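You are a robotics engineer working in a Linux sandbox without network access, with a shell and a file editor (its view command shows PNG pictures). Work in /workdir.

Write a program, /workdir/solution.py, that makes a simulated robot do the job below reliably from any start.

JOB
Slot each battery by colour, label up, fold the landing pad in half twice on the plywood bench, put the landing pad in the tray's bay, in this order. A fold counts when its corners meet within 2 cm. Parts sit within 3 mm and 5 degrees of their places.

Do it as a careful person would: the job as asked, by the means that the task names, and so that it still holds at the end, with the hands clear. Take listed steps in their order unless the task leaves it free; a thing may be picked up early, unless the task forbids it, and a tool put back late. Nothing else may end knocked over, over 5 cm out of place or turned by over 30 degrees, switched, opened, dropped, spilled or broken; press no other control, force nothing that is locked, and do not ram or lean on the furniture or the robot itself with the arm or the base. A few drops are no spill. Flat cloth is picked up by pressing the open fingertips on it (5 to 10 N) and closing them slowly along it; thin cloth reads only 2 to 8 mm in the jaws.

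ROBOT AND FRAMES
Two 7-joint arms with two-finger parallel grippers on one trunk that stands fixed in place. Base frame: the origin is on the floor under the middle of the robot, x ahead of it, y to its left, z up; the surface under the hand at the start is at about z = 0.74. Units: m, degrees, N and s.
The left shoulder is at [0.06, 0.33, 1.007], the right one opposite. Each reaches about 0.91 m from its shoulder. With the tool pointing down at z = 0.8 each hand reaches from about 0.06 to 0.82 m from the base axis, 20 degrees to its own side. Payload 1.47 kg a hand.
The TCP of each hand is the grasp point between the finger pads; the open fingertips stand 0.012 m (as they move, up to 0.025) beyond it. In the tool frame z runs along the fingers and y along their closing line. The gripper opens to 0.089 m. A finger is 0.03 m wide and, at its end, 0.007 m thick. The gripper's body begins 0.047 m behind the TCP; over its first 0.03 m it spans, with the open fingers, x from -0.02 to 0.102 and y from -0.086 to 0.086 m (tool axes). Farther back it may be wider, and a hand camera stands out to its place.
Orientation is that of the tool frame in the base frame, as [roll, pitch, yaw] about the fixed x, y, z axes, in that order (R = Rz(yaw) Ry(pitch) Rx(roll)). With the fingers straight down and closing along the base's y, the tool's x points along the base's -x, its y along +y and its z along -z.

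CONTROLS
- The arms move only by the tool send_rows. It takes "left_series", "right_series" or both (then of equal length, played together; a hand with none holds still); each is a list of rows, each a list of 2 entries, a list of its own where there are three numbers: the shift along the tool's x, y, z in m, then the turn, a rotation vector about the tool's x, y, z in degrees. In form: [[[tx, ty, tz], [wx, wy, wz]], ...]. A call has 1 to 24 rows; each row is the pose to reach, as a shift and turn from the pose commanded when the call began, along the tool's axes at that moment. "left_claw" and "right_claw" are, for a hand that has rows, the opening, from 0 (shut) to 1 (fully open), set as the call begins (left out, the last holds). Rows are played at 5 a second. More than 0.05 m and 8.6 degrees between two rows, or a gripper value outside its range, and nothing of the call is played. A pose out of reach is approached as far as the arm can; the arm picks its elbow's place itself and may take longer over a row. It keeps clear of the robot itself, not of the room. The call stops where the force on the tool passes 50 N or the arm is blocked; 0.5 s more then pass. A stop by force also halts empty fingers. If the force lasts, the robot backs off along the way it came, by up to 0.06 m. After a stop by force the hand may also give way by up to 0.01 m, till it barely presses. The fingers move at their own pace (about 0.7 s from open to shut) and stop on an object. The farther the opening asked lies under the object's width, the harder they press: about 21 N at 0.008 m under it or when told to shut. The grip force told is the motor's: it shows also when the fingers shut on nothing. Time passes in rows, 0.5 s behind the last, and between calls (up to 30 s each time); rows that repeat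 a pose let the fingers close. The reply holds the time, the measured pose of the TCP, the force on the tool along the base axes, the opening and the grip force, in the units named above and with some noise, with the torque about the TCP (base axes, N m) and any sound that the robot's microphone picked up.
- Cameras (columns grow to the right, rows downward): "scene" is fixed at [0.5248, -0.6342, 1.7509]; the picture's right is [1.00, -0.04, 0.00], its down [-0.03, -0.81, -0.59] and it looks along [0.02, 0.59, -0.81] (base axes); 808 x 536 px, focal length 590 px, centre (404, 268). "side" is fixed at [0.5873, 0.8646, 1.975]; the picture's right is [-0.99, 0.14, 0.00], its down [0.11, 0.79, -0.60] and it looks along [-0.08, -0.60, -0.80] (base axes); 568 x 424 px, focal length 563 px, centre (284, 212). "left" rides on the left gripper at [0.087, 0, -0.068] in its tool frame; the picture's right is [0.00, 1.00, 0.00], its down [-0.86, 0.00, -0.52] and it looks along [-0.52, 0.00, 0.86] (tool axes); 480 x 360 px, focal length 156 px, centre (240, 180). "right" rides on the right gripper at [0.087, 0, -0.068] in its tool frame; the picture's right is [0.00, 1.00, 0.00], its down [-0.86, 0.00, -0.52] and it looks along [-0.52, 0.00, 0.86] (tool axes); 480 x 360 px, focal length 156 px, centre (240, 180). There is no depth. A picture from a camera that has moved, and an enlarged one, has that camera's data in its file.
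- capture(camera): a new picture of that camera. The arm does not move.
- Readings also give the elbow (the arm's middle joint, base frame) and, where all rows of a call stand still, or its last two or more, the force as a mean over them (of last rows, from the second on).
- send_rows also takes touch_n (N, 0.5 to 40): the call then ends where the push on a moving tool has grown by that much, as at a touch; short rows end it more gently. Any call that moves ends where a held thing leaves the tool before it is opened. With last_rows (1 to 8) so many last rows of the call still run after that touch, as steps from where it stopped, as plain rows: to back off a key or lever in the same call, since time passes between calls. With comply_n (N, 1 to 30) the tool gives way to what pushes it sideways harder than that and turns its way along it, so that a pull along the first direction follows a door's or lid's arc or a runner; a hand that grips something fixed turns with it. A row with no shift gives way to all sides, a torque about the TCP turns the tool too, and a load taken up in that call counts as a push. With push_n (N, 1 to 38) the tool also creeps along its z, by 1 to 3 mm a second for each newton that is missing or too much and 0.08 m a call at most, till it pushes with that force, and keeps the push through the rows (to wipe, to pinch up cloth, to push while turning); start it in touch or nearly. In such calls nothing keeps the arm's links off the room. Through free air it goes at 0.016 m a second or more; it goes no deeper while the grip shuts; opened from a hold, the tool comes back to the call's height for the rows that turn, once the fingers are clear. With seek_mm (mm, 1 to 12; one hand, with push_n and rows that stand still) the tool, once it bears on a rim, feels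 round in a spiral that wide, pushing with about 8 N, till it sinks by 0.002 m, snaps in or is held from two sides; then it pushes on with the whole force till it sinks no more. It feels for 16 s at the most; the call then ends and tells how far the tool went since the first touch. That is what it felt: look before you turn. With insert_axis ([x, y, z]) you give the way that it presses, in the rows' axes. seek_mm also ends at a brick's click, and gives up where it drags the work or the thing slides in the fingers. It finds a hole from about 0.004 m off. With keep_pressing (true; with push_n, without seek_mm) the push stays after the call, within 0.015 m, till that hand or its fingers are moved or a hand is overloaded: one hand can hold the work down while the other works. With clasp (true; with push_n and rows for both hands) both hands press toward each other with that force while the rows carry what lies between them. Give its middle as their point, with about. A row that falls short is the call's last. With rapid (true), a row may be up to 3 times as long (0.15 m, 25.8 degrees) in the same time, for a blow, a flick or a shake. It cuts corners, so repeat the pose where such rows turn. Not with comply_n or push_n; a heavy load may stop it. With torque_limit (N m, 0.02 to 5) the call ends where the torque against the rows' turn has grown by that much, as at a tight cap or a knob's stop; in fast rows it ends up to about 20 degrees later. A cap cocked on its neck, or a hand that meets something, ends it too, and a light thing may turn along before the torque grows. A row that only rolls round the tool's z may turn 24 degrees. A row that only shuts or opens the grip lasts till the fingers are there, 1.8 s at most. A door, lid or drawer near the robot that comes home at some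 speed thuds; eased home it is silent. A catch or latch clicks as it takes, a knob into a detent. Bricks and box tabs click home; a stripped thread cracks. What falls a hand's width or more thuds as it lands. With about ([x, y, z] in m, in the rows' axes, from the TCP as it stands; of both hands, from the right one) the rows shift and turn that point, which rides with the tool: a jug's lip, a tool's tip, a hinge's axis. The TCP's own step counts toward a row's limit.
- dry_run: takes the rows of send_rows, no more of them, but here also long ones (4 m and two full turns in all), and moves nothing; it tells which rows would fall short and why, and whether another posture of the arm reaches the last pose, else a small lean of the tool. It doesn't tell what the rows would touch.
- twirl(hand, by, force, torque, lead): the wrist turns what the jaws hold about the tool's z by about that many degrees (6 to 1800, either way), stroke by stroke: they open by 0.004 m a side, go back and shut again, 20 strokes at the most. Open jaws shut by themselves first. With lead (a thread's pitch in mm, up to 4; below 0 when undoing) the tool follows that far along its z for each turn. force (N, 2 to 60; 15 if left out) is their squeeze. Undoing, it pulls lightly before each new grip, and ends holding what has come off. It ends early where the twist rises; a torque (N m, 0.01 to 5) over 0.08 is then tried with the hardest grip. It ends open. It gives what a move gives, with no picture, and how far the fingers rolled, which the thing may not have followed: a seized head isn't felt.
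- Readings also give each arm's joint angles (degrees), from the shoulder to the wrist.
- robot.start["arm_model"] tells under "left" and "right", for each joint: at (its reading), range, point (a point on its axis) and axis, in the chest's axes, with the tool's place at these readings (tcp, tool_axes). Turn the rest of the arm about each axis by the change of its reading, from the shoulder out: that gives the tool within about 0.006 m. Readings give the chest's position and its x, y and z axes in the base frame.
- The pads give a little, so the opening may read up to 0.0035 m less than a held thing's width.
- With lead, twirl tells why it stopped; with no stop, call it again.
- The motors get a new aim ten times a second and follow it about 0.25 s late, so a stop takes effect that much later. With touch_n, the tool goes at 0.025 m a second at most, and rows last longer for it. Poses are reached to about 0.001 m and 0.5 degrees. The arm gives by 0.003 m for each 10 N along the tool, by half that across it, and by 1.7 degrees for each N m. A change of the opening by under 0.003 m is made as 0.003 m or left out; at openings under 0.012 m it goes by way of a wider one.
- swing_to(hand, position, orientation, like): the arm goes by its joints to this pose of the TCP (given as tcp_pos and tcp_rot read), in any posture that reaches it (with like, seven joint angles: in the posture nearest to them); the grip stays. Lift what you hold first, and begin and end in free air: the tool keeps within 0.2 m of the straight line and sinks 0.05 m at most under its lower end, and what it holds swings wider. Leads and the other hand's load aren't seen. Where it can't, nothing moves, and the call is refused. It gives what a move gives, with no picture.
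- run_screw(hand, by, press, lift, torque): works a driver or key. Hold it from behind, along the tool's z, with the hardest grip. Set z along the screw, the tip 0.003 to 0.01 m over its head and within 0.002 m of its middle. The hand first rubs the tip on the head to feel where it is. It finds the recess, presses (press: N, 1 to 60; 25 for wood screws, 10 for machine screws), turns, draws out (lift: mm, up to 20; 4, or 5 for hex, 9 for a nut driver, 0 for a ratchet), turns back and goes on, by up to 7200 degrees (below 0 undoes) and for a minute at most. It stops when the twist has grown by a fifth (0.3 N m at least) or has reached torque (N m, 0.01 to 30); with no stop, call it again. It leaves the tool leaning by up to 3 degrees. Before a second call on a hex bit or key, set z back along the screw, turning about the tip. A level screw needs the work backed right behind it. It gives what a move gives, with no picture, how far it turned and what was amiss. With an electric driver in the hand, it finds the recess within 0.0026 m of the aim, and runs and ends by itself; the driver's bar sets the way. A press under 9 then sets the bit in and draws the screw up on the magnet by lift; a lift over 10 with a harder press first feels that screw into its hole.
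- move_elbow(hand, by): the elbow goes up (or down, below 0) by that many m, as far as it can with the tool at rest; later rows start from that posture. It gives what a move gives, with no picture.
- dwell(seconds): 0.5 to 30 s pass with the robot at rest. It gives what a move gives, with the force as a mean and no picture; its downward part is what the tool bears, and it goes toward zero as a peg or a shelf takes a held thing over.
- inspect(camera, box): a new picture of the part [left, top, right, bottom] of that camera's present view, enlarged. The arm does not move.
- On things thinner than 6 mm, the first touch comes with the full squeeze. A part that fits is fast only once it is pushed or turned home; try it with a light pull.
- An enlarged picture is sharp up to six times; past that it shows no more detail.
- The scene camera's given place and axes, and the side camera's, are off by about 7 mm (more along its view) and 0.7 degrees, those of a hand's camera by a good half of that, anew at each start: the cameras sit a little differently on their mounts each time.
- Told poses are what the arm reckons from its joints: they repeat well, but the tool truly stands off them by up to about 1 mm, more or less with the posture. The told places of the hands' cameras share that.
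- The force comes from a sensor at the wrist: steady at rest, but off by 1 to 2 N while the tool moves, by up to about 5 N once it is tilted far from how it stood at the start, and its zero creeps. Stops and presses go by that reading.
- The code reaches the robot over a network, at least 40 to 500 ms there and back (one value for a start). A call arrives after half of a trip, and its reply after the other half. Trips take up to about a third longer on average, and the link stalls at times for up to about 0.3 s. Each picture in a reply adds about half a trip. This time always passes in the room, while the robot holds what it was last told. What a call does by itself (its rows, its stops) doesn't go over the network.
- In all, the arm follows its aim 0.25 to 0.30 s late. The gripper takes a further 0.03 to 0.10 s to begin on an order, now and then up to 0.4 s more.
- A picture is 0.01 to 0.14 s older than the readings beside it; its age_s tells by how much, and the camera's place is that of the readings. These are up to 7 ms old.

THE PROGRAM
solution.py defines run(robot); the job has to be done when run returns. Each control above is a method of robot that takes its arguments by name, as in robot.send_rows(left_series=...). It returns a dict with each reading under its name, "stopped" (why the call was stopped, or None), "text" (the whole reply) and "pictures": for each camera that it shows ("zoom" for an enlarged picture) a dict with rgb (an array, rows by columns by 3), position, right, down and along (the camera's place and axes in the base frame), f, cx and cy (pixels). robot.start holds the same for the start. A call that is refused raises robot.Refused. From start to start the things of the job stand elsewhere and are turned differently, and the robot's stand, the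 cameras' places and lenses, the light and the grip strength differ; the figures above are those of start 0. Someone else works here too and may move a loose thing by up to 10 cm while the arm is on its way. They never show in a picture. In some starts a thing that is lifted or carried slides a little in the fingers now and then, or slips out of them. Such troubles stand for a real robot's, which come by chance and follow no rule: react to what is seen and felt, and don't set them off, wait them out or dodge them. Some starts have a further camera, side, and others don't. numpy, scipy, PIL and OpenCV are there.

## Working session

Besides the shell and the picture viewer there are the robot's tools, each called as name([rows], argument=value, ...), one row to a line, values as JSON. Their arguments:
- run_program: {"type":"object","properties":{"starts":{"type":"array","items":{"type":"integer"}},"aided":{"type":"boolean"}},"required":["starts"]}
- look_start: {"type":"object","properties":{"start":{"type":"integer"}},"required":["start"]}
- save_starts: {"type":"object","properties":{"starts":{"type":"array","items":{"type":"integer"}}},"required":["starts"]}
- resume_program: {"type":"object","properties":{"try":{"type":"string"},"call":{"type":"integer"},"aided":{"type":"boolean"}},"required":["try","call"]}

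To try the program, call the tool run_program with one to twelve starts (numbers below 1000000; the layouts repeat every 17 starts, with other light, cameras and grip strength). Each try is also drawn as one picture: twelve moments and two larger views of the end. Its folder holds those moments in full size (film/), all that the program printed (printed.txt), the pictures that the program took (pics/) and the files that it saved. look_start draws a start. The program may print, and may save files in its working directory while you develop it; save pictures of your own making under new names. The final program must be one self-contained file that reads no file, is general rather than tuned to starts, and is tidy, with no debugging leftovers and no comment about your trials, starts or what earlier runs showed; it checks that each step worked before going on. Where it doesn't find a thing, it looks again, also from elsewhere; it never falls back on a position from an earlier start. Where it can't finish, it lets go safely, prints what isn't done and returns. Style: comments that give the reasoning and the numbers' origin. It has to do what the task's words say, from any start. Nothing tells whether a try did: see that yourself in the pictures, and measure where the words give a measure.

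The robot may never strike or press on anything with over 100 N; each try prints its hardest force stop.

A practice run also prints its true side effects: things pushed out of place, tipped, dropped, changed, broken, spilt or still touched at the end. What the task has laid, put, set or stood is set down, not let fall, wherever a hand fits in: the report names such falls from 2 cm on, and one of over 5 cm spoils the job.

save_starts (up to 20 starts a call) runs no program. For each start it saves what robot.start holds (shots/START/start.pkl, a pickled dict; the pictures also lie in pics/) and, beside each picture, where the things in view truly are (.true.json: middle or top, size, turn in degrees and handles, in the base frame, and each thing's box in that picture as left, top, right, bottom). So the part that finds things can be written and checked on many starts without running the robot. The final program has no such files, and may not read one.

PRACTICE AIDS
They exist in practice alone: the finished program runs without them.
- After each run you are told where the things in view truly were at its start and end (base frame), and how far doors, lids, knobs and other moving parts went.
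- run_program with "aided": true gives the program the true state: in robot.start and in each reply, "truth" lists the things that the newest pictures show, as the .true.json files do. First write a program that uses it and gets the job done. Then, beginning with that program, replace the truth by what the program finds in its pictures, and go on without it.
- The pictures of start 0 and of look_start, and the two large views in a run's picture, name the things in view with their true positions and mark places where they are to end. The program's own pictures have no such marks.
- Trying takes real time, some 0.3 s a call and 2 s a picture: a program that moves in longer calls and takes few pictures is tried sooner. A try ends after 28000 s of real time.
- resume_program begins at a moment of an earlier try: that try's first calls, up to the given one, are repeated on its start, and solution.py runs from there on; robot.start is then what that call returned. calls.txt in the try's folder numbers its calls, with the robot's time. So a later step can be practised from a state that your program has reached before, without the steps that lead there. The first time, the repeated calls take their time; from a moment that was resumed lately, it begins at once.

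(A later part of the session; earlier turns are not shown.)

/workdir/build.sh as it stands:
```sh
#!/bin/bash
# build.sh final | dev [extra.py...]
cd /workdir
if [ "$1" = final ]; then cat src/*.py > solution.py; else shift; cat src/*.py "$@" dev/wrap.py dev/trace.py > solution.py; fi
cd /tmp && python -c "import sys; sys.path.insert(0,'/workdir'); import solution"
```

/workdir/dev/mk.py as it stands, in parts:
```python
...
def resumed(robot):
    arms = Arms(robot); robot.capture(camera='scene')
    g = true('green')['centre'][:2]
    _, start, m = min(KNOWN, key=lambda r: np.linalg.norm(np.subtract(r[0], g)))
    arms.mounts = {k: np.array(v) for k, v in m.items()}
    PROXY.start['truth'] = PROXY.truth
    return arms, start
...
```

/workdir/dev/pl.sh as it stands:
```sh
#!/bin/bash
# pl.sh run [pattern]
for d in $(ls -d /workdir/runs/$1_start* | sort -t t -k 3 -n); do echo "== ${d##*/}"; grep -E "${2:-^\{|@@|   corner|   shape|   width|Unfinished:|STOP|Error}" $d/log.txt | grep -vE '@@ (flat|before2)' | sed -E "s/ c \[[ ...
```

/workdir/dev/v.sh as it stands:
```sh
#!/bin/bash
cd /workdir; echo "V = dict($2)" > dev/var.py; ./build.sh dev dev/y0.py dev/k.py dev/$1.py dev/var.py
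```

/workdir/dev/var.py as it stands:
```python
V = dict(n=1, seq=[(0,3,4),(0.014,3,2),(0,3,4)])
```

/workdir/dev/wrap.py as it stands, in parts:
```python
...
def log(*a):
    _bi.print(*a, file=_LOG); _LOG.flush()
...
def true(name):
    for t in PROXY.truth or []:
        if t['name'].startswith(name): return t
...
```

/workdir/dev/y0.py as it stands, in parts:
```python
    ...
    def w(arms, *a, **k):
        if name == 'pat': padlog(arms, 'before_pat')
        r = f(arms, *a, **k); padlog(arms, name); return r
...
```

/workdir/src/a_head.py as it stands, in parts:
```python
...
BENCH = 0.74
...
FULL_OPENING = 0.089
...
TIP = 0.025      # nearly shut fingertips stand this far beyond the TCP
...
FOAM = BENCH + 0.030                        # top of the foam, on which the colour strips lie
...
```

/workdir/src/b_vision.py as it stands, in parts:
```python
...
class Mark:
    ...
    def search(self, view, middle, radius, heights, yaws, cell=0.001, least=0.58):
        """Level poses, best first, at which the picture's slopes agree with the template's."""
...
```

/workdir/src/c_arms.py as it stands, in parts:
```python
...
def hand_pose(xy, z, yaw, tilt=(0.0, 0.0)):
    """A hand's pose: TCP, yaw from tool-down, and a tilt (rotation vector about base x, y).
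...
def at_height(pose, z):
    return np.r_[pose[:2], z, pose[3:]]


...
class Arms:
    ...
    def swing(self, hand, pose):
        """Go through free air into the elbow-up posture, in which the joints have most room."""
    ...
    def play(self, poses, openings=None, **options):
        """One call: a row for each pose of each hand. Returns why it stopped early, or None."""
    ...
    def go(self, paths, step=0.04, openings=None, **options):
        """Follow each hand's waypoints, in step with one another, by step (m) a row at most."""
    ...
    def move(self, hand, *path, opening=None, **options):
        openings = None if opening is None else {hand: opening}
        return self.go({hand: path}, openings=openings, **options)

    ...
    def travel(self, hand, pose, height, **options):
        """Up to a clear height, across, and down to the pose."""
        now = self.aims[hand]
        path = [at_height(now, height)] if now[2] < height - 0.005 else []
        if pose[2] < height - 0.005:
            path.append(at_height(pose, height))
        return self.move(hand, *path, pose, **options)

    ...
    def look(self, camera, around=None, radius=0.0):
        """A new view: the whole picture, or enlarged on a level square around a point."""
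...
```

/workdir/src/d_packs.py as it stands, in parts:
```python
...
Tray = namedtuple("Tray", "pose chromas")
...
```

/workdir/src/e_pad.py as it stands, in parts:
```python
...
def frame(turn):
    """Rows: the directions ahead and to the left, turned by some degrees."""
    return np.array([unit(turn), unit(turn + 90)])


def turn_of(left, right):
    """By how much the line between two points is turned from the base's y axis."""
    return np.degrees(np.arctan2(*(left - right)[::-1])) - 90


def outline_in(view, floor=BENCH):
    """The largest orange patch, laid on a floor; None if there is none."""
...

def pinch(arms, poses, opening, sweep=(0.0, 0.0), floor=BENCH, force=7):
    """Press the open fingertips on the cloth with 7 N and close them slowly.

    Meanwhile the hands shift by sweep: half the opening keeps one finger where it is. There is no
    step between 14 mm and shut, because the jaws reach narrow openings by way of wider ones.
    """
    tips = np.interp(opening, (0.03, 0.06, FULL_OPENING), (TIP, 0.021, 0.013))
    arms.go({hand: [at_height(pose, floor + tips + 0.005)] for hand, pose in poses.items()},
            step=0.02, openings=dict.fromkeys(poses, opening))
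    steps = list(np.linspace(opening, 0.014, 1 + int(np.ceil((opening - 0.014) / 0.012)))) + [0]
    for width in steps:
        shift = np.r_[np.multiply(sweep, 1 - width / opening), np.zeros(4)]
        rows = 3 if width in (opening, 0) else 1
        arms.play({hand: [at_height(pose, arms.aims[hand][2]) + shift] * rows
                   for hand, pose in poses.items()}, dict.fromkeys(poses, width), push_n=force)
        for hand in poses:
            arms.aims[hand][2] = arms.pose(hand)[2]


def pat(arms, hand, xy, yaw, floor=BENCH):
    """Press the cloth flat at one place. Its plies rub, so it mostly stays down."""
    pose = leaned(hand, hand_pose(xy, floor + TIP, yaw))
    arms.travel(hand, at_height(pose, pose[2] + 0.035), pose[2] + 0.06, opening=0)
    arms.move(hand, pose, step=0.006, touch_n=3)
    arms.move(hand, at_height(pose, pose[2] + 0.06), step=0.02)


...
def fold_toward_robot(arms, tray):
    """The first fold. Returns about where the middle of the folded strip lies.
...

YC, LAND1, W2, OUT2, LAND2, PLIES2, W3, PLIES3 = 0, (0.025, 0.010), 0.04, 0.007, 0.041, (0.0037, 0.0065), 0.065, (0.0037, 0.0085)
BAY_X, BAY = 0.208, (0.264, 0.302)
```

```bash
cd /workdir && for r in 021 027; do for d in runs/${r}_start*; do echo "== $d"; grep -A1 -E "pinch.*_claw': 0.0[,}]" $d/log.txt | grep -E "^#" | sed -E "s/\[[-0-9., ]+\] \[[-0-9., ]+\] //g; s/'//g" | cut -c1-170 | paste - - | sed -E 's/\{[^}]*\}//g' | cut -c1-230; done; done | head -120
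```

```text
== runs/021_start18
#47 64.0  [pinch<pinch<take_near_corners<fold_toward_robot<pad_only<DEV]  l: F[-0.3, -0.5, 7.6] w0.004/5.3 r: F[1.4, 0.2, 6.9]	#72 100.4  [pinch<pinch<take_left_edge<fold_to_right<pad_only<DEV]  l: F[0.2, 1.7, 6.2] w0.0036/26.2  
#86 115.2  [pinch<pinch<take_left_edge<fold_to_right<pad_only<DEV]  l: F[0.1, 2.2, 7.6] w0.0064/14.8  	#101 131.8  [pinch<pinch<take_left_edge<fold_to_right<pad_only<DEV]  l: F[0.6, 1.3, 5.9] w0.0023/25.7  
#115 146.4  [pinch<pinch<take_left_edge<fold_to_right<pad_only<DEV]  l: F[0.1, 1.6, 5.9] w0.0029/25.9  	#129 161.3  [pinch<pinch<take_left_edge<fold_to_right<pad_only<DEV]  l: F[-0.5, 2.2, 8.4] w0.0064/6.6  
#144 176.8  [pinch<pinch<take_left_edge<fold_to_right<pad_only<DEV]  l: F[0.4, 1.6, 5.9] w0.0081/14.4  	
== runs/021_start21
#51 77.7  [pinch<pinch<take_near_corners<fold_toward_robot<pad_only<DEV]  l: F[-0.8, -0.4, 8.2] w0.0035/7.0 r: F[-0.1, -0.4, 6	#76 115.5  [pinch<pinch<take_left_edge<fold_to_right<pad_only<DEV]  l: F[1.1, 1.2, 7.2] w0.0039/27.8  
== runs/021_start22
#47 82.8  [pinch<pinch<take_near_corners<fold_toward_robot<pad_only<DEV]  l: F[-0.7, -0.4, 8.0] w0.0024/6.1 r: F[0.9, 0.2, 7.0	#72 127.3  [pinch<pinch<take_left_edge<fold_to_right<pad_only<DEV]  l: F[0.3, 1.6, 5.6] w0.004/27.2  
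== runs/021_start23
#47 72.6  [pinch<pinch<take_near_corners<fold_toward_robot<pad_only<DEV]  l: F[0.3, -0.7, 6.9] w0.0051/4.1 r: F[-1.2, -0.8, 8.	#72 113.1  [pinch<pinch<take_left_edge<fold_to_right<pad_only<DEV]  l: F[0.0, 1.9, 6.7] w0.0048/6.5  
#104 155.4  [pinch<pinch<take_left_edge<lay_in_bay<stow_pad<pad_only]  r: F[0.0, 2.7, 8.4] w0.0071/12.4  	
== runs/021_start26
#47 76.5  [pinch<pinch<take_near_corners<fold_toward_robot<pad_only<DEV]  l: F[1.3, 0.4, 7.1] w0.0044/5.5 r: F[0.2, -0.5, 7.7]	#72 117.7  [pinch<pinch<take_left_edge<fold_to_right<pad_only<DEV]  l: F[-1.1, 1.8, 8.4] w0.0028/4.6  
#86 135.1  [pinch<pinch<take_left_edge<fold_to_right<pad_only<DEV]  l: F[0.5, 2.4, 7.3] w0.0044/5.0  	#101 154.9  [pinch<pinch<take_left_edge<fold_to_right<pad_only<DEV]  l: F[0.2, 2.7, 8.1] w0.0024/23.9  
#115 172.3  [pinch<pinch<take_left_edge<fold_to_right<pad_only<DEV]  l: F[0.5, 1.7, 6.8] w0.0024/24.4  	#129 189.8  [pinch<pinch<take_left_edge<fold_to_right<pad_only<DEV]  l: F[0.5, 2.5, 6.8] w0.0076/16.1  
#143 206.5  [pinch<pinch<take_left_edge<fold_to_right<pad_only<DEV]  l: F[0.3, 2.3, 7.1] w0.0112/22.5  	
== runs/021_start27
#53 85.7  [pinch<pinch<take_near_corners<fold_toward_robot<pad_only<DEV]  l: F[0.0, -0.7, 6.9] w0.0031/6.3 r: F[0.2, -0.3, 7.2	#78 124.6  [pinch<pinch<take_left_edge<fold_to_right<pad_only<DEV]  l: F[0.3, 2.1, 7.7] w0.0044/17.1  
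#110 163.8  [pinch<pinch<take_left_edge<lay_in_bay<stow_pad<pad_only]  r: F[0.1, 2.1, 7.8] w0.0082/12.2  	
== runs/021_start31
#47 73.2  [pinch<pinch<take_near_corners<fold_toward_robot<pad_only<DEV]  l: F[-0.4, 0.1, 7.7] w0.0044/5.7 r: F[-0.3, 0.3, 6.6	#72 113.2  [pinch<pinch<take_left_edge<fold_to_right<pad_only<DEV]  l: F[0.0, 2.4, 6.8] w0.006/8.4  
#104 153.4  [pinch<pinch<take_left_edge<lay_in_bay<stow_pad<pad_only]  r: F[0.1, 2.3, 7.2] w0.01/22.8  	#132 183.4  [pinch<pinch<take_left_edge<lay_in_bay<stow_pad<pad_only]  r: F[0.2, 2.3, 7.7] w0.008/8.7  
== runs/021_start33
#47 66.4  [pinch<pinch<take_near_corners<fold_toward_robot<pad_only<DEV]  l: F[-0.8, -0.1, 7.7] w0.0024/5.7 r: F[-0.2, -0.1, 7	#72 101.9  [pinch<pinch<take_left_edge<fold_to_right<pad_only<DEV]  l: F[-0.2, 1.7, 7.8] w0.0035/5.2  
#86 117.2  [pinch<pinch<take_left_edge<fold_to_right<pad_only<DEV]  l: F[0.6, 1.7, 7.5] w0.0059/8.4  	#101 134.5  [pinch<pinch<take_left_edge<fold_to_right<pad_only<DEV]  l: F[0.1, 0.5, 6.9] w0.0095/21.9  
#115 150.1  [pinch<pinch<take_left_edge<fold_to_right<pad_only<DEV]  l: F[-0.2, 1.8, 7.5] w0.0049/6.5  	#130 165.9  [pinch<pinch<take_left_edge<fold_to_right<pad_only<DEV]  l: F[0.5, 1.8, 7.3] w0.0056/4.1  
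#145 183.7  [pinch<pinch<take_left_edge<fold_to_right<pad_only<DEV]  l: F[0.6, 1.4, 7.0] w0.0091/22.1  	
== runs/027_start18
#17 23.2  [pinch<pinch<take_near_corners<fold_toward_robot<DEV]  l: F[-1.8, -0.5, 7.6] w0.0032/6.6 r: F[0.2, 0.3, 6.4] w0.004/	#41 58.1  [pinch<trial<DEV]  l: F[0.6, 1.9, 7.1] w0.0032/5.3  
#42 59.7  [trial<DEV]  l: F[0.1, -0.1, -0.2] w0.0032/5.6  	#56 75.7  [pinch<trial<DEV]  l: F[-1.2, -0.8, 10.0] w0.0029/4.2  
#57 77.3  [trial<DEV]  l: F[-0.1, 0.1, -0.1] w0.0023/2.8  	#71 90.3  [pinch<trial<DEV]  l: F[-0.4, -0.3, 6.3] w0.0032/25.9  
#72 91.9  [trial<DEV]  l: F[-0.1, 0.1, -0.1] w0.0029/25.4  	#87 109.2  [pinch<trial<DEV]  l: F[-0.8, 1.1, 8.8] w0.006/5.3  
#88 110.8  [trial<DEV]  l: F[0.2, -0.1, -0.1] w0.0029/25.0  	
== runs/027_start21
#17 21.2  [pinch<pinch<take_near_corners<fold_toward_robot<DEV]  l: F[0.7, -0.1, 7.5] w0.0039/5.0 r: F[0.3, -0.6, 6.6] w0.0031	#40 56.7  [pinch<trial<DEV]  l: F[0.4, 1.9, 6.9] w0.0031/9.4  
#41 58.3  [trial<DEV]  l: F[0.5, 0.1, -0.4] w0.0027/8.8  	#56 72.0  [pinch<trial<DEV]  l: F[-0.2, 2.3, 7.5] w0.0082/14.5  
#57 73.6  [trial<DEV]  l: F[0.3, 0.2, -0.4] w0.0074/12.9  	#71 90.1  [pinch<trial<DEV]  l: F[0.3, -0.6, 6.4] w0.0039/3.1  
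#72 91.7  [trial<DEV]  l: F[0.2, 0.4, -0.6] w0.002/28.0  	#87 114.5  [pinch<trial<DEV]  l: F[1.3, -1.5, 6.8] w0.0047/2.8  
#88 116.2  [trial<DEV]  l: F[0.4, -0.2, -0.2] w0.0027/28.4  	
== runs/027_start22
#17 27.0  [pinch<pinch<take_near_corners<fold_toward_robot<DEV]  l: F[-0.7, 0.0, 8.2] w0.0048/3.3 r: F[0.7, -0.5, 6.9] w0.0024	#40 74.6  [pinch<trial<DEV]  l: F[0.4, 0.5, 6.3] w0.0032/5.4  
#41 76.5  [trial<DEV]  l: F[0.1, 0.3, 0.3] w0.0024/3.6  	#56 96.0  [pinch<trial<DEV]  l: F[1.1, 1.7, 6.3] w0.0035/4.2  
#57 97.8  [trial<DEV]  l: F[-0.2, -0.1, 0.2] w0.0035/4.3  	#72 121.0  [pinch<trial<DEV]  l: F[-0.8, -0.3, 5.6] w0.0035/7.6  
#73 123.0  [trial<DEV]  l: F[0.1, 0.0, 0.0] w0.0035/7.1  	#87 140.1  [pinch<trial<DEV]  l: F[0.7, 2.1, 5.9] w0.0032/3.1  
#88 142.0  [trial<DEV]  l: F[0.1, 0.0, -0.1] w0.0024/27.8  	
== runs/027_start23
#17 25.1  [pinch<pinch<take_near_corners<fold_toward_robot<DEV]  l: F[-1.7, -0.8, 8.0] w0.0024/7.3 r: F[0.9, 0.6, 6.5] w0.0024	#41 65.3  [pinch<trial<DEV]  l: F[-0.4, 1.7, 8.7] w0.0092/26.3  
#42 67.1  [trial<DEV]  l: F[0.1, 0.0, 0.2] w0.002/8.1  	#57 83.1  [pinch<trial<DEV]  l: F[0.1, -1.2, 7.1] w0.0088/27.1  
#58 84.8  [trial<DEV]  l: F[0.2, -0.1, 0.0] w0.0082/26.2  	#73 100.2  [pinch<trial<DEV]  l: F[0.9, 0.2, 3.1] w0.0031/27.0  
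#74 102.1  [trial<DEV]  l: F[0.4, 0.3, 0.2] w0.0031/27.4  	#88 121.1  [pinch<trial<DEV]  l: F[-0.6, -1.6, 7.4] w0.0041/6.0  
#89 122.8  [trial<DEV]  l: F[0.2, 0.0, 0.2] w0.0041/5.8  	
== runs/027_start26
#17 23.0  [pinch<pinch<take_near_corners<fold_toward_robot<DEV]  l: F[-1.0, -0.4, 7.9] w0.0044/5.0 r: F[1.7, 0.0, 6.2] w0.004/	#41 70.0  [pinch<trial<DEV]  l: F[-0.1, -0.2, 5.5] w0.0024/3.0  
#42 72.6  [trial<DEV]  l: F[0.4, 0.2, -0.4] w0.0024/2.7  	#56 87.9  [pinch<trial<DEV]  l: F[-0.2, -1.5, 7.5] w0.0092/24.0  
#57 89.6  [trial<DEV]  l: F[0.0, 0.1, -0.2] w0.0088/22.5  	#72 105.9  [pinch<trial<DEV]  l: F[0.9, 1.6, 4.5] w0.0032/7.6  
#73 107.7  [trial<DEV]  l: F[0.4, 0.1, -0.3] w0.0032/6.9  	#87 123.2  [pinch<trial<DEV]  l: F[0.3, 2.1, 7.3] w0.0044/4.6  
#88 125.0  [trial<DEV]  l: F[0.3, 0.1, -0.3] w0.004/3.6  	
== runs/027_start27
#17 21.4  [pinch<pinch<take_near_corners<fold_toward_robot<DEV]  l: F[-0.4, 0.3, 7.4] w0.0037/5.6 r: F[-0.3, 0.6, 7.6] w0.0024	#41 57.3  [pinch<trial<DEV]  l: F[0.9, 1.0, 4.9] w0.0037/3.8  
#42 59.0  [trial<DEV]  l: F[-0.1, -0.1, -0.1] w0.0037/3.8  	#57 73.2  [pinch<trial<DEV]  l: F[-0.2, 1.8, 7.8] w0.0041/5.3  
#58 74.8  [trial<DEV]  l: F[-0.1, 0.2, -0.2] w0.0037/4.8  	#73 88.3  [pinch<trial<DEV]  l: F[0.5, 0.9, 5.6] w0.0048/4.7  
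#74 90.0  [trial<DEV]  l: F[-0.2, -0.1, -0.3] w0.0031/27.7  	#88 102.9  [pinch<trial<DEV]  l: F[-0.2, 0.4, 7.4] w0.0105/26.4  
#89 104.5  [trial<DEV]  l: F[0.0, -0.1, -0.2] w0.0095/24.9  	
== runs/027_start31
#17 23.7  [pinch<pinch<take_near_corners<fold_toward_robot<DEV]  l: F[-0.8, -1.0, 7.2] w0.0028/6.2 r: F[0.9, 0.5, 6.7] w0.0048	#41 62.2  [pinch<trial<DEV]  l: F[-1.4, -1.1, 10.2] w0.0104/20.8  
#42 63.9  [trial<DEV]  l: F[-0.1, -0.3, -0.4] w0.0104/21.1  	#56 78.0  [pinch<trial<DEV]  l: F[-0.2, 1.5, 7.7] w0.01/20.5  
#57 79.8  [trial<DEV]  l: F[-0.1, 0.3, 0.1] w0.0092/19.0  	#72 94.8  [pinch<trial<DEV]  l: F[0.4, 2.1, 6.7] w0.004/4.2  
#73 96.5  [trial<DEV]  l: F[-0.2, 0.3, 0.2] w0.0028/23.3  	#87 114.7  [pinch<trial<DEV]  l: F[0.0, -0.3, 7.1] w0.0036/3.2  
#88 116.5  [trial<DEV]  l: F[-0.3, 0.5, -0.2] w0.0032/2.2  	
== runs/027_start33
#17 20.4  [pinch<pinch<take_near_corners<fold_toward_robot<DEV]  l: F[0.5, 0.4, 6.4] w0.0024/5.0 r: F[0.8, -0.1, 7.5] w0.0035/	#41 55.4  [pinch<trial<DEV]  l: F[0.1, 2.3, 8.4] w0.0028/22.3  
#42 57.0  [trial<DEV]  l: F[0.0, -0.2, -0.4] w0.0028/22.1  	#56 69.8  [pinch<trial<DEV]  l: F[0.3, 1.3, 6.6] w0.0035/21.5  
#57 71.4  [trial<DEV]  l: F[-0.3, 0.0, -0.2] w0.0035/22.1  	#71 87.7  [pinch<trial<DEV]  l: F[-1.0, -0.9, 7.3] w0.0024/3.7  
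#72 89.2  [trial<DEV]  l: F[-0.2, -0.2, -0.5] w0.0024/3.2  	#87 102.5  [pinch<trial<DEV]  l: F[0.4, 0.2, 6.7] w0.0091/22.2  
#88 104.1  [trial<DEV]  l: F[-0.4, -0.5, -0.1] w0.0088/22.1  	
```

```bash
cd /workdir && cat > /tmp/f.py <<'E'
import glob,re,sys
for d in sorted(glob.glob(f'/workdir/runs/{sys.argv[1]}_start*')):
    seq=[]
    for l in open(d+'/log.txt'):
        if 'push_n' in l and ('trial' in l or 'take_left_edge' in l):
            m=re.search(r'(0\.7\d+)\] \[[^]]*\] F\[([^]]*)\] w([\d.]+)/([\d.]+)',l)
            F=eval(m.group(2)); seq.append(f"{F[2]:.0f}@{float(m.group(1))*1000-700:.1f}"); last=(m.group(3),m.group(4))
        if l.startswith('@@ T'):
            print(d[-2:],l.split()[2],' '.join(seq),last,re.search(r"C0.*moved",l).group(0)[:-5]); seq=[]
E
python /tmp/f.py 027 | sort -k2,2
```

```text
18 A 10@64.7 10@65.9 7@66.9 6@66.8 10@66.1 ('0.0029', '4.2') C0 [-29, -14, -2] C3 [-18, 25, -69] 
21 A 9@65.2 6@66.6 10@66.9 6@67.0 6@66.5 ('0.0039', '3.1') C0 [-13, -20, 12] C3 [-15, -3, -69] 
22 A 11@64.5 8@65.9 8@66.5 8@66.4 6@66.0 ('0.0032', '5.4') C0 [-26, -20, -2] C3 [-13, 28, -69] 
23 A 9@65.3 7@66.5 7@66.9 9@66.9 7@66.6 ('0.0041', '6.0') C0 [-15, -18, -2] C3 [-14, -19, -3] 
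26 A 9@65.2 11@66.3 8@66.9 4@67.4 8@66.9 ('0.0092', '24.0') C0 [-11, -17, 0] C3 [-13, 20, -69] 
27 A 9@65.3 7@66.4 7@67.1 8@66.8 7@66.8 ('0.0105', '26.4') C0 [-17, -17, -3] C3 [-20, -18, -4] 
31 A 9@65.2 8@66.4 6@66.9 8@66.9 7@66.4 ('0.0036', '3.2') C0 [-31, -9, 8] C3 [-15, -20, -3] 
33 A 8@65.0 8@66.2 8@67.0 8@66.6 7@66.2 ('0.0024', '3.7') C0 [-28, -16, -3] C3 [-22, 21, -69] 
23 D 11@60.7 9@63.0 14@64.4 8@65.3 9@65.3 3@66.5 ('0.0031', '27.0') C0 [-45, -17, 6] C3 [-37, -16, -4] 
27 D 11@60.8 9@62.9 14@64.4 10@65.1 7@65.2 5@66.1 ('0.0037', '3.8') C0 [-30, 3, -1] C3 [-26, -8, -2] 
33 D 8@60.5 10@62.6 9@63.9 12@65.2 9@65.3 7@66.5 ('0.0091', '22.2') C0 [-50, -20, 12] C3 [-41, -10, -3] 
18 E 8@61.3 7@63.2 7@65.1 12@66.4 6@66.6 9@66.4 ('0.006', '5.3') C0 [-30, -19, -1] C3 [-22, -20, -4] 
23 E 8@61.8 15@63.6 8@65.2 11@66.4 10@67.1 7@67.1 ('0.0088', '27.1') C0 [-14, -16, 0] C3 [-13, 28, -69] 
27 E 9@61.7 6@63.5 6@65.3 6@66.6 7@66.6 6@66.4 ('0.0048', '4.7') C0 [-20, -19, -2] C3 [-15, -20, -3] 
31 E 8@61.3 10@63.2 12@64.6 10@65.7 8@66.9 10@66.7 ('0.0104', '20.8') C0 [-17, -21, 8] C3 [-15, 38, -69] 
18 F 8@60.6 9@62.6 9@64.0 10@64.9 10@65.2 7@66.2 ('0.0032', '5.3') C0 [-28, 29, -4] C3 [-26, 20, -8] 
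21 F 8@60.9 9@62.6 14@64.0 8@64.9 11@65.3 8@66.4 ('0.0082', '14.5') C0 [-69, 17, 7] C3 [-71, 2, -9] 
22 F 9@60.3 8@62.2 12@64.2 11@64.7 8@64.7 6@65.9 ('0.0035', '4.2') C0 [-44, 29, -2] C3 [-36, 19, -1] 
23 F 8@61.0 11@62.8 11@64.3 12@65.0 13@66.2 9@66.9 ('0.0092', '26.3') C0 [-53, 17, 21] C3 [-65, 52, -69] 
26 F 8@61.0 10@62.7 11@63.6 10@64.9 8@65.3 4@66.3 ('0.0032', '7.6') C0 [-48, 30, -7] C3 [-36, 28, -9] 
27 F 10@61.0 9@62.7 12@64.3 10@65.1 8@65.2 8@66.1 ('0.0041', '5.3') C0 [-58, 18, 1] C3 [-59, 10, 3] 
31 F 9@60.8 11@62.7 10@64.1 11@65.0 9@65.2 7@66.2 ('0.004', '4.2') C0 [-71, 2, 21] C3 [-37, 24, -20] 
33 F 8@60.5 9@62.6 12@64.4 8@64.9 8@65.2 8@66.2 ('0.0028', '22.3') C0 [-30, 31, 1] C3 [-30, 21, -2] 
18 G 10@64.0 8@65.3 11@66.0 8@66.3 6@66.3 ('0.0032', '25.9') C0 [-50, 26, 10] C3 [-51, 6, 14] 
21 G 9@64.5 10@66.1 8@66.7 7@66.7 7@66.6 ('0.0031', '9.4') C0 [-61, 5, 17] C3 [-60, 0, -20] 
22 G 8@64.4 8@65.7 8@66.5 8@66.5 6@66.1 ('0.0032', '3.1') C0 [-71, 26, -36] C3 [-67, 16, -58] 
26 G 9@64.4 9@65.6 9@66.0 6@66.3 7@66.4 ('0.0044', '4.6') C0 [-68, 25, -5] C3 [-64, 17, 0] 
31 G 11@64.5 9@65.9 9@66.6 7@66.9 8@66.7 ('0.01', '20.5') C0 [-71, -21, 13] C3 [-51, 45, -69] 
33 G 9@63.5 8@64.5 8@65.3 10@66.5 7@68.2 ('0.0035', '21.5') C0 [-51, 37, 6] C3 [-45, 30, 2] 
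21 H 9@60.5 10@62.8 7@64.5 10@65.4 7@66.6 7@66.2 ('0.0047', '2.8') C0 [-62, 20, 4] C3 [-70, -2, -5] 
22 H 8@60.6 11@62.6 12@64.8 10@65.8 4@66.1 6@65.7 ('0.0035', '7.6') C0 [-61, 30, -12] C3 [-49, 28, -8] 
26 H 9@60.9 13@62.9 12@64.5 8@65.7 5@66.7 6@66.6 ('0.0024', '3.0') C0 [-42, 23, -5] C3 [-48, 44, -69] 
```

```bash
cd /workdir && python - <<'E'
import re
s=open('src/e_pad.py').read()
a=s.index('def pinch('); b=s.index('def pat(')
s=s[:a]+'''def press(arms, poses, width, force, rows=3):
    """Set the opening while the fingertips keep pressing on the cloth, at the poses' places."""
    paths = {}
    for hand, pose in poses.items():
        rise = tips_at(width) - tips_at(arms.width(hand))
        paths[hand] = [at_height(pose, arms.aims[hand][2] + rise)] * rows
    arms.play(paths, dict.fromkeys(poses, width), push_n=force)
    for hand in poses:
        arms.aims[hand][2] = arms.pose(hand)[2]


def tips_at(opening):
    """The fingers swing on links, so their tips go farther from the TCP as they close."""
    return np.interp(opening, (0.03, 0.06, FULL_OPENING), (TIP, 0.021, 0.013))


def pinch(arms, poses, opening, sweep=(0.0, 0.0), floor=BENCH, wad=0.0065):
    """Press the open fingertips on the cloth with 7 N and close them slowly.

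    Meanwhile the hands shift by sweep: half the opening keeps one finger where it is. There is no
    step between 14 mm and shut, because the jaws reach narrow openings by way of wider ones.
    """
    arms.go({hand: [at_height(pose, floor + tips_at(opening) + 0.005)]
             for hand, pose in poses.items()}, step=0.02, openings=dict.fromkeys(poses, opening))
    for width in np.r_[np.linspace(opening, 0.014, 1 + int(np.ceil((opening - 0.014) / 0.012))), 0]:
        shift = np.r_[np.multiply(sweep, 1 - width / opening), np.zeros(4)]
        ends = {hand: pose + shift for hand, pose in poses.items()}
        press(arms, ends, width, 7, rows=3 if width in (opening, 0) else 1)
    # Jaws that stop on a wad hold only the plies in it. Eased and shut again, they flatten it.
    for _ in range(3):
        jammed = {hand: pose for hand, pose in ends.items() if arms.width(hand) > wad}
        if jammed:
            press(arms, jammed, 0.014, 3, rows=2)
            press(arms, jammed, 0, 3)


'''+s[b:]
open('src/e_pad.py','w').write(s)
E
cat > dev/y5.py <<'E'
# fold 1, wide pinch, landing
XM = {18: 0.07, 21: 0.055, 22: 0.04, 23: 0.055, 26: 0.07, 27: 0.04, 31: 0.055, 33: 0.04}
def quick(robot):
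    global YC
    arms, start = resumed(robot)
    arms.swing("left", hand_pose((0.36, 0.45), 1.0, 90)); arms.swing("right", hand_pose((0.36, -0.35), 1.0, -90))
    t = true('grey')['centre']
    YC = max(t['centre'][1] for t in PROXY.truth if 'pack' in t['name']) + 0.21
    return arms, start, Tray(np.array([t[0] - 0.164, t[1], FOAM, 0, 0]), None)
def corners_now(arms, cam='left'):
    arms.robot.capture(camera=cam); return np.array(true('landing')['own_corners'])
def rel(arms, tag, turn, cam='left'):
    C = corners_now(arms, cam)
    r = lambda v: (1000 * np.r_[frame(turn) @ v[:2], v[2]]).round().astype(int).tolist()
    log('@@', tag, 'C1', r(C[1] - C[2]), 'C0', r(C[0] - C[2]), 'C3', r(C[3] - C[2]), 'hand', r(arms.pose('left')[:3] - C[2]), 'C2', (C[2] * 1000).round().astype(int).tolist(), 'open', true('landing')['lies_open'],
        'max', round(1000 * max(np.linalg.norm(a - b) for a in C for b in C)))
def grab(arms, xm, w=0.062, out=0.007):
    hand = 'left'
    C = corners_now(arms)
    A, B = C[3, :2], C[2, :2]
    turn = turn_of(A, B); x, y = frame(turn)
    along = A @ x + xm
    arms.travel(hand, hand_pose(along * x + (A @ y - 0.015) * y, 0.81, 180 + turn), 0.81, opening=w)
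    o = outline_in(arms.look(hand, np.r_[arms.aims[hand][:2], BENCH], 0.07))
    edge = (o.points[np.abs(o.points @ x - along) < 0.015] @ y).max()
    pose = hand_pose(along * x + (edge + out - w / 2) * y, 0.79, 180 + turn)
    arms.move(hand, pose)
    pinch(arms, {hand: pose}, w, -y * w / 2)
    return turn
def DEV(robot):
    arms, start, tray = quick(robot)
    fold_toward_robot(arms, tray)
    xm = XM[start]; log('@@ xm', xm)
    turn = grab(arms, xm); x, y = frame(turn)
    low = arms.aims['left'].copy()
    B = np.array(true('landing')['own_corners'])[2, :2]
    def station(to_go, z): return hand_pose(B + xm * x + (0.055 + to_go) * y, z, low[3])
    way = (low[:2] - station(0, 0)[:2]) @ y
    arms.move('left', station(way - 0.005, 0.80), station(way - 0.045, 0.85), station(way / 2, 0.865), step=0.025)
    rel(arms, 'mid', turn)
    B = np.array(true('landing')['own_corners'])[2, :2]
    arms.move("left", station(0.05, 0.84), station(0, 0.794), step=0.025)
    arms.move("left", station(0, 0.780), step=0.008)
    rel(arms, 'down', turn)
    arms.play({"left": [station(-0.0075, 0.780), station(-0.015, 0.780)]}, {"left": 0.03})
    rel(arms, 'open', turn)
    arms.move("left", station(-0.075, 0.782), step=0.01)
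    rel(arms, 'ironed', turn)
    arms.move("left", station(-0.075, 0.9))
    rel(arms, 'end', turn)
E
sed -i 's/(0.025, 0.010), 0.04/(0.025, 0.013), 0.04/' src/e_pad.py; dev/v.sh y5 ""
```

```text
(no output)
```

run_program(starts=[18,21,22,23,26,27,31,33], aided=true)

```text
start 18: the program ran to its end; ended at 69 s after 53 calls; force stops 0; side effects: none; picture: runs/029_start18/film.png
truly, at the start (base frame, m): green flight pack middle [0.621, -0.187, 0.756], turned -103.0 degrees; pink flight pack middle [0.532, -0.118, 0.756], turned -58.0 degrees; white flight pack middle [0.527, -0.215, 0.756], turned -88.0 degrees; blue flight pack middle [0.633, -0.062, 0.756], turned -109.0 degrees; landing pad middle [0.607, 0.151, 0.741], its own corners [[0.469, 0.335, 0.741], [0.428, 0.01, 0.741], [0.757, -0.026, 0.741], [0.668, 0.167, 0.741]], 88% lying open; plywood bench top [0.625, -0.325, 0.74], turned -90.0 degrees; tray's bay top [0.714, -0.45, 0.744], turned -90.0 degrees; grey field tray middle [0.67, -0.45, 0.758], turned -90.0 degrees
truly, at the end (base frame, m): green flight pack middle [0.621, -0.187, 0.756], turned -103.0 degrees; pink flight pack middle [0.532, -0.118, 0.756], turned -58.0 degrees; white flight pack middle [0.527, -0.215, 0.756], turned -88.0 degrees; blue flight pack middle [0.633, -0.062, 0.756], turned -109.0 degrees; landing pad middle [0.422, 0.055, 0.744], its own corners [[0.336, -0.042, 0.745], [0.342, -0.016, 0.742], [0.342, -0.016, 0.741], [0.393, 0.073, 0.743]], 28% lying open; plywood bench top [0.625, -0.325, 0.74], turned -90.0 degrees; tray's bay top [0.714, -0.45, 0.744], turned -90.0 degrees; grey field tray middle [0.67, -0.45, 0.758], turned -90.0 degrees

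start 21: the program ran to its end; ended at 67 s after 53 calls; force stops 0; side effects: none; picture: runs/029_start21/film.png
truly, at the start (base frame, m): green flight pack middle [0.646, -0.225, 0.756], turned -112.0 degrees; pink flight pack middle [0.568, -0.121, 0.756], turned -112.0 degrees; white flight pack middle [0.572, -0.218, 0.756], turned -120.0 degrees; blue flight pack middle [0.651, -0.054, 0.756], turned -75.0 degrees; landing pad middle [0.671, 0.148, 0.741], its own corners [[0.517, 0.318, 0.741], [0.507, -0.009, 0.741], [0.837, -0.014, 0.741], [0.73, 0.169, 0.741]], 88% lying open; plywood bench top [0.625, -0.325, 0.74], turned -90.0 degrees; tray's bay top [0.714, -0.45, 0.744], turned -90.0 degrees; grey field tray middle [0.67, -0.45, 0.758], turned -90.0 degrees
truly, at the end (base frame, m): green flight pack middle [0.646, -0.225, 0.756], turned -112.0 degrees; pink flight pack middle [0.568, -0.121, 0.756], turned -112.0 degrees; white flight pack middle [0.572, -0.218, 0.756], turned -120.0 degrees; blue flight pack middle [0.651, -0.054, 0.756], turned -75.0 degrees; landing pad middle [0.42, 0.069, 0.744], its own corners [[0.337, -0.025, 0.749], [0.338, -0.006, 0.741], [0.341, -0.009, 0.741], [0.345, 0.008, 0.758]], 27% lying open; plywood bench top [0.625, -0.325, 0.74], turned -90.0 degrees; tray's bay top [0.714, -0.45, 0.744], turned -90.0 degrees; grey field tray middle [0.67, -0.45, 0.758], turned -90.0 degrees

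start 22: the program ran to its end; ended at 82 s after 53 calls; force stops 0; side effects: none; picture: runs/029_start22/film.png
truly, at the start (base frame, m): green flight pack middle [0.632, -0.166, 0.756], turned -82.0 degrees; pink flight pack middle [0.542, -0.04, 0.756], turned -106.0 degrees; white flight pack middle [0.557, -0.144, 0.756], turned -87.0 degrees; blue flight pack middle [0.64, -0.029, 0.756], turned -72.0 degrees; landing pad middle [0.617, 0.171, 0.741], its own corners [[0.452, 0.332, 0.741], [0.462, 0.005, 0.741], [0.792, 0.02, 0.741], [0.674, 0.196, 0.741]], 89% lying open; plywood bench top [0.625, -0.275, 0.74], turned -90.0 degrees; tray's bay top [0.714, -0.4, 0.744], turned -90.0 degrees; grey field tray middle [0.67, -0.4, 0.758], turned -90.0 degrees
truly, at the end (base frame, m): green flight pack middle [0.632, -0.166, 0.756], turned -82.0 degrees; pink flight pack middle [0.542, -0.04, 0.756], turned -106.0 degrees; white flight pack middle [0.557, -0.144, 0.756], turned -87.0 degrees; blue flight pack middle [0.64, -0.029, 0.756], turned -72.0 degrees; landing pad middle [0.408, 0.075, 0.744], its own corners [[0.292, 0.032, 0.741], [0.332, -0.002, 0.741], [0.317, 0.02, 0.741], [0.325, 0.018, 0.753]], 28% lying open; plywood bench top [0.625, -0.275, 0.74], turned -90.0 degrees; tray's bay top [0.714, -0.4, 0.744], turned -90.0 degrees; grey field tray middle [0.67, -0.4, 0.758], turned -90.0 degrees

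start 23: the program ran to its end; ended at 77 s after 53 calls; force stops 0; side effects: none; picture: runs/029_start23/film.png
truly, at the start (base frame, m): green flight pack middle [0.635, -0.203, 0.756], turned -100.0 degrees; pink flight pack middle [0.571, -0.061, 0.756], turned -113.0 degrees; white flight pack middle [0.563, -0.204, 0.756], turned -72.0 degrees; blue flight pack middle [0.666, -0.069, 0.756], turned -88.0 degrees; landing pad middle [0.719, 0.181, 0.741], its own corners [[0.604, 0.38, 0.741], [0.525, 0.063, 0.741], [0.847, -0.012, 0.741], [0.782, 0.19, 0.741]], 89% lying open; plywood bench top [0.625, -0.325, 0.74], turned -90.0 degrees; tray's bay top [0.714, -0.45, 0.744], turned -90.0 degrees; grey field tray middle [0.67, -0.45, 0.758], turned -90.0 degrees
truly, at the end (base frame, m): green flight pack middle [0.635, -0.203, 0.756], turned -100.0 degrees; pink flight pack middle [0.571, -0.061, 0.756], turned -113.0 degrees; white flight pack middle [0.563, -0.204, 0.756], turned -72.0 degrees; blue flight pack middle [0.666, -0.069, 0.756], turned -88.0 degrees; landing pad middle [0.424, 0.061, 0.746], its own corners [[0.35, -0.015, 0.768], [0.361, -0.018, 0.742], [0.35, -0.021, 0.741], [0.359, -0.006, 0.769]], 25% lying open; plywood bench top [0.625, -0.325, 0.74], turned -90.0 degrees; tray's bay top [0.714, -0.45, 0.744], turned -90.0 degrees; grey field tray middle [0.67, -0.45, 0.758], turned -90.0 degrees

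start 26: the program ran to its end; ended at 78 s after 53 calls; force stops 0; side effects: none; picture: runs/029_start26/film.png
truly, at the start (base frame, m): green flight pack middle [0.628, -0.166, 0.756], turned -98.0 degrees; pink flight pack middle [0.574, -0.06, 0.756], turned -69.0 degrees; white flight pack middle [0.532, -0.152, 0.756], turned -82.0 degrees; blue flight pack middle [0.639, -0.023, 0.756], turned -81.0 degrees; landing pad middle [0.697, 0.206, 0.741], its own corners [[0.58, 0.405, 0.741], [0.503, 0.086, 0.741], [0.825, 0.014, 0.741], [0.759, 0.216, 0.741]], 88% lying open; plywood bench top [0.625, -0.275, 0.74], turned -90.0 degrees; tray's bay top [0.714, -0.4, 0.744], turned -90.0 degrees; grey field tray middle [0.67, -0.4, 0.758], turned -90.0 degrees
truly, at the end (base frame, m): green flight pack middle [0.628, -0.166, 0.756], turned -98.0 degrees; pink flight pack middle [0.574, -0.06, 0.756], turned -69.0 degrees; white flight pack middle [0.532, -0.152, 0.756], turned -82.0 degrees; blue flight pack middle [0.639, -0.023, 0.756], turned -81.0 degrees; landing pad middle [0.422, 0.094, 0.745], its own corners [[0.341, 0.002, 0.752], [0.365, 0.025, 0.742], [0.341, 0.021, 0.741], [0.354, 0.014, 0.749]], 26% lying open; plywood bench top [0.625, -0.275, 0.74], turned -90.0 degrees; tray's bay top [0.714, -0.4, 0.744], turned -90.0 degrees; grey field tray middle [0.67, -0.4, 0.758], turned -90.0 degrees

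start 27: the program ran to its end; ended at 69 s after 53 calls; force stops 0; side effects: none; picture: runs/029_start27/film.png
truly, at the start (base frame, m): green flight pack middle [0.656, -0.137, 0.756], turned -112.0 degrees; pink flight pack middle [0.53, -0.078, 0.756], turned -102.0 degrees; white flight pack middle [0.553, -0.178, 0.756], turned -111.0 degrees; blue flight pack middle [0.66, -0.048, 0.756], turned -76.0 degrees; landing pad middle [0.682, 0.2, 0.741], its own corners [[0.487, 0.322, 0.741], [0.566, 0.004, 0.741], [0.885, 0.089, 0.741], [0.733, 0.237, 0.741]], 89% lying open; plywood bench top [0.625, -0.275, 0.74], turned -90.0 degrees; tray's bay top [0.714, -0.4, 0.744], turned -90.0 degrees; grey field tray middle [0.67, -0.4, 0.758], turned -90.0 degrees
truly, at the end (base frame, m): green flight pack middle [0.656, -0.137, 0.756], turned -112.0 degrees; pink flight pack middle [0.53, -0.078, 0.756], turned -102.0 degrees; white flight pack middle [0.553, -0.178, 0.756], turned -111.0 degrees; blue flight pack middle [0.66, -0.048, 0.756], turned -76.0 degrees; landing pad middle [0.413, 0.074, 0.747], its own corners [[0.341, -0.029, 0.751], [0.342, -0.006, 0.742], [0.34, -0.007, 0.741], [0.353, 0.0, 0.758]], 26% lying open; plywood bench top [0.625, -0.275, 0.74], turned -90.0 degrees; tray's bay top [0.714, -0.4, 0.744], turned -90.0 degrees; grey field tray middle [0.67, -0.4, 0.758], turned -90.0 degrees

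start 31: the program ran to its end; ended at 74 s after 53 calls; force stops 0; side effects: none; picture: runs/029_start31/film.png
truly, at the start (base frame, m): green flight pack middle [0.667, -0.139, 0.756], turned -65.0 degrees; pink flight pack middle [0.577, -0.002, 0.756], turned -84.0 degrees; white flight pack middle [0.567, -0.124, 0.756], turned -118.0 degrees; blue flight pack middle [0.652, -0.018, 0.756], turned -95.0 degrees; landing pad middle [0.6, 0.225, 0.741], its own corners [[0.468, 0.414, 0.741], [0.416, 0.091, 0.741], [0.743, 0.043, 0.741], [0.661, 0.239, 0.741]], 88% lying open; plywood bench top [0.625, -0.275, 0.74], turned -90.0 degrees; tray's bay top [0.714, -0.4, 0.744], turned -90.0 degrees; grey field tray middle [0.67, -0.4, 0.758], turned -90.0 degrees
truly, at the end (base frame, m): green flight pack middle [0.667, -0.139, 0.756], turned -65.0 degrees; pink flight pack middle [0.577, -0.002, 0.756], turned -84.0 degrees; white flight pack middle [0.567, -0.124, 0.756], turned -118.0 degrees; blue flight pack middle [0.652, -0.018, 0.756], turned -95.0 degrees; landing pad middle [0.417, 0.123, 0.746], its own corners [[0.342, 0.063, 0.777], [0.338, 0.043, 0.742], [0.338, 0.042, 0.741], [0.343, 0.062, 0.758]], 26% lying open; plywood bench top [0.625, -0.275, 0.74], turned -90.0 degrees; tray's bay top [0.714, -0.4, 0.744], turned -90.0 degrees; grey field tray middle [0.67, -0.4, 0.758], turned -90.0 degrees

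start 33: the program ran to its end; ended at 65 s after 53 calls; force stops 0; side effects: none; picture: runs/029_start33/film.png
truly, at the start (base frame, m): green flight pack middle [0.624, -0.235, 0.756], turned -59.0 degrees; pink flight pack middle [0.532, -0.066, 0.756], turned -104.0 degrees; white flight pack middle [0.52, -0.178, 0.756], turned -109.0 degrees; blue flight pack middle [0.669, -0.097, 0.756], turned -101.0 degrees; landing pad middle [0.601, 0.171, 0.741], its own corners [[0.435, 0.331, 0.741], [0.447, 0.003, 0.741], [0.777, 0.021, 0.741], [0.658, 0.197, 0.741]], 88% lying open; plywood bench top [0.625, -0.325, 0.74], turned -90.0 degrees; tray's bay top [0.714, -0.45, 0.744], turned -90.0 degrees; grey field tray middle [0.67, -0.45, 0.758], turned -90.0 degrees
truly, at the end (base frame, m): green flight pack middle [0.624, -0.235, 0.756], turned -59.0 degrees; pink flight pack middle [0.532, -0.066, 0.756], turned -104.0 degrees; white flight pack middle [0.52, -0.178, 0.756], turned -109.0 degrees; blue flight pack middle [0.669, -0.097, 0.756], turned -101.0 degrees; landing pad middle [0.417, 0.061, 0.746], its own corners [[0.339, -0.03, 0.75], [0.336, -0.02, 0.741], [0.339, -0.021, 0.741], [0.342, 0.006, 0.758]], 26% lying open; plywood bench top [0.625, -0.325, 0.74], turned -90.0 degrees; tray's bay top [0.714, -0.45, 0.744], turned -90.0 degrees; grey field tray middle [0.67, -0.45, 0.758], turned -90.0 degrees
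```

```bash
cd /workdir && W=200 dev/pl.sh 029; grep -c "'push_n': 3" runs/029*/log.txt
```

```text
== 029_start18
   width 0.004 0.0048
@@ fold_toward_robot [[356,314,742],[347,-22,742],[341,-22,741],[353,312,741]] open 0.5 top 0.756 d03,d12 4 6 max 336
@@ xm 0.07
   width 0.0029
@@ mid C1 [6,0,1] C0 [34,209,97] C3 [43,204,95] hand [69,162,122] C2 [342,-16,741] open 0.3 max 233
@@ down C1 [5,1,1] C0 [28,101,14] C3 [43,98,12] hand [69,56,37] C2 [342,-17,741] open 0.24 max 107
@@ open C1 [4,1,1] C0 [23,98,6] C3 [43,99,3] hand [69,41,37] C2 [342,-17,741] open 0.25 max 108
@@ ironed C1 [1,0,1] C0 [7,-11,41] C3 [48,91,2] hand [70,-20,39] C2 [342,-16,741] open 0.26 max 116
@@ end C1 [0,0,1] C0 [-5,-26,4] C3 [48,91,2] hand [70,-19,158] C2 [342,-16,741] open 0.28 max 128
== 029_start21
   width 0.0039 0.0031
@@ fold_toward_robot [[353,324,741],[341,-9,741],[342,-13,741],[352,322,741]] open 0.49 top 0.756 d03,d12 2 4 max 337
@@ xm 0.055
   width 0.0031
@@ mid C1 [-1,3,0] C0 [20,198,97] C3 [19,188,95] hand [54,164,121] C2 [341,-8,741] open 0.31 max 221
@@ down C1 [-1,4,1] C0 [14,86,13] C3 [18,79,10] hand [54,55,37] C2 [341,-9,741] open 0.25 max 89
@@ open C1 [-1,3,1] C0 [-2,59,21] C3 [5,40,22] hand [53,41,36] C2 [341,-9,741] open 0.25 max 63
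@@ ironed C1 [-1,3,0] C0 [4,-11,25] C3 [6,16,17] hand [54,-19,39] C2 [341,-9,741] open 0.26 max 29
@@ end C1 [-3,3,0] C0 [-4,-16,8] C3 [3,17,17] hand [54,-19,157] C2 [341,-9,741] open 0.27 max 35
== 029_start22
   width 0.0032 0.0029
@@ fold_toward_robot [[376,316,760],[342,-7,746],[317,15,741],[400,340,741]] open 0.51 top 0.76 d03,d12 39 34 max 352
@@ xm 0.04
   width 0.0029
@@ mid C1 [27,-15,3] C0 [-20,157,130] C3 [16,176,105] hand [39,163,121] C2 [317,20,741] open 0.31 max 219
@@ down C1 [28,-16,3] C0 [-20,54,48] C3 [15,68,21] hand [39,54,37] C2 [317,20,741] open 0.26 max 95
@@ open C1 [27,-16,2] C0 [-21,6,11] C3 [6,36,32] hand [40,39,37] C2 [317,20,741] open 0.27 max 63
@@ ironed C1 [20,-18,0] C0 [-27,5,0] C3 [8,0,12] hand [39,-20,39] C2 [317,20,741] open 0.28 max 52
@@ end C1 [20,-18,0] C0 [-27,5,0] C3 [8,0,12] hand [39,-20,158] C2 [317,20,741] open 0.28 max 52
== 029_start23
   width 0.0048 0.002
@@ fold_toward_robot [[350,314,741],[363,-20,742],[350,-24,741],[352,311,741]] open 0.48 top 0.756 d03,d12 4 14 max 338
@@ xm 0.055
   width 0.0054
@@ mid C1 [13,4,1] C0 [6,195,106] C3 [25,193,91] hand [54,165,122] C2 [350,-21,741] open 0.31 max 222
@@ down C1 [11,4,1] C0 [1,80,19] C3 [24,81,3] hand [54,55,37] C2 [350,-21,741] open 0.25 max 85
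@@ open C1 [11,4,1] C0 [-2,65,20] C3 [18,77,22] hand [53,40,38] C2 [350,-21,741] open 0.25 max 82
@@ ironed C1 [11,3,1] C0 [0,6,27] C3 [9,15,28] hand [54,-20,40] C2 [350,-21,741] open 0.25 max 33
@@ end C1 [11,3,1] C0 [0,6,27] C3 [9,15,28] hand [54,-20,158] C2 [350,-21,741] open 0.25 max 33
== 029_start26
   width 0.0036 0.0028
@@ fold_toward_robot [[352,352,741],[361,19,742],[340,15,741],[350,350,741]] open 0.5 top 0.756 d03,d12 3 21 max 337
@@ xm 0.07
   width 0.0032
@@ mid C1 [21,5,1] C0 [25,207,98] C3 [29,198,106] hand [69,164,122] C2 [341,22,741] open 0.3 max 230
@@ down C1 [21,4,1] C0 [23,99,12] C3 [28,91,21] hand [69,56,37] C2 [341,21,741] open 0.24 max 102
@@ open C1 [21,4,1] C0 [15,85,15] C3 [22,84,8] hand [69,41,37] C2 [341,21,741] open 0.25 max 88
@@ ironed C1 [22,4,1] C0 [5,-17,25] C3 [16,-6,16] hand [69,-19,39] C2 [341,21,741] open 0.25 max 36
@@ end C1 [24,5,1] C0 [1,-19,11] C3 [13,-7,8] hand [70,-19,158] C2 [341,21,741] open 0.26 max 35
== 029_start27
   width 0.0031 0.0031
@@ fold_toward_robot [[352,327,741],[347,-6,745],[340,-10,741],[350,326,741]] open 0.5 top 0.756 d03,d12 2 9 max 337
@@ xm 0.04
   width 0.0037
@@ mid C1 [6,3,4] C0 [2,189,100] C3 [14,179,96] hand [36,166,122] C2 [340,-6,741] open 0.33 max 214
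@@ down C1 [6,3,4] C0 [4,78,15] C3 [15,70,11] hand [39,56,37] C2 [340,-7,741] open 0.26 max 80
@@ open C1 [6,3,4] C0 [1,66,27] C3 [14,63,24] hand [39,40,37] C2 [340,-7,741] open 0.26 max 71
@@ ironed C1 [2,1,1] C0 [2,-22,8] C3 [13,7,18] hand [39,-19,39] C2 [340,-7,741] open 0.26 max 33
@@ end C1 [2,1,1] C0 [2,-22,10] C3 [13,7,17] hand [40,-19,158] C2 [340,-7,741] open 0.26 max 32
== 029_start31
   width 0.0036 0.004
@@ fold_toward_robot [[353,372,742],[345,36,742],[338,35,741],[349,371,741]] open 0.5 top 0.756 d03,d12 4 7 max 337
@@ xm 0.055
   width 0.0028
@@ mid C1 [6,0,1] C0 [10,189,94] C3 [15,184,93] hand [53,162,120] C2 [338,43,741] open 0.32 max 212
@@ down C1 [5,1,1] C0 [8,79,10] C3 [11,68,5] hand [54,56,37] C2 [338,42,741] open 0.26 max 80
@@ open C1 [2,1,1] C0 [-2,62,7] C3 [1,42,16] hand [54,41,36] C2 [338,42,741] open 0.27 max 62
@@ ironed C1 [0,1,1] C0 [3,21,36] C3 [4,20,17] hand [55,-19,39] C2 [338,42,741] open 0.26 max 42
@@ end C1 [0,1,1] C0 [3,21,36] C3 [4,20,17] hand [55,-19,158] C2 [338,42,741] open 0.26 max 42
== 029_start33
   width 0.0035 0.0024
@@ fold_toward_robot [[352,308,741],[345,-27,742],[340,-27,741],[350,307,741]] open 0.5 top 0.756 d03,d12 2 5 max 335
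@@ xm 0.04
   width 0.0032
@@ mid C1 [5,1,1] C0 [-3,165,107] C3 [3,167,98] hand [39,163,122] C2 [339,-21,741] open 0.31 max 197
@@ down C1 [3,0,1] C0 [-3,57,22] C3 [2,59,13] hand [39,54,37] C2 [339,-21,741] open 0.25 max 61
@@ open C1 [0,0,1] C0 [-2,18,24] C3 [1,48,16] hand [39,40,37] C2 [339,-21,741] open 0.26 max 51
@@ ironed C1 [-3,1,0] C0 [1,-7,11] C3 [3,28,17] hand [40,-20,40] C2 [339,-21,741] open 0.27 max 36
@@ end C1 [-3,1,0] C0 [0,-9,9] C3 [2,27,17] hand [39,-21,158] C2 [339,-21,741] open 0.26 max 37
runs/029_start18/log.txt:0
runs/029_start21/log.txt:0
runs/029_start22/log.txt:0
runs/029_start23/log.txt:0
runs/029_start26/log.txt:0
runs/029_start27/log.txt:0
runs/029_start31/log.txt:0
runs/029_start33/log.txt:0
```

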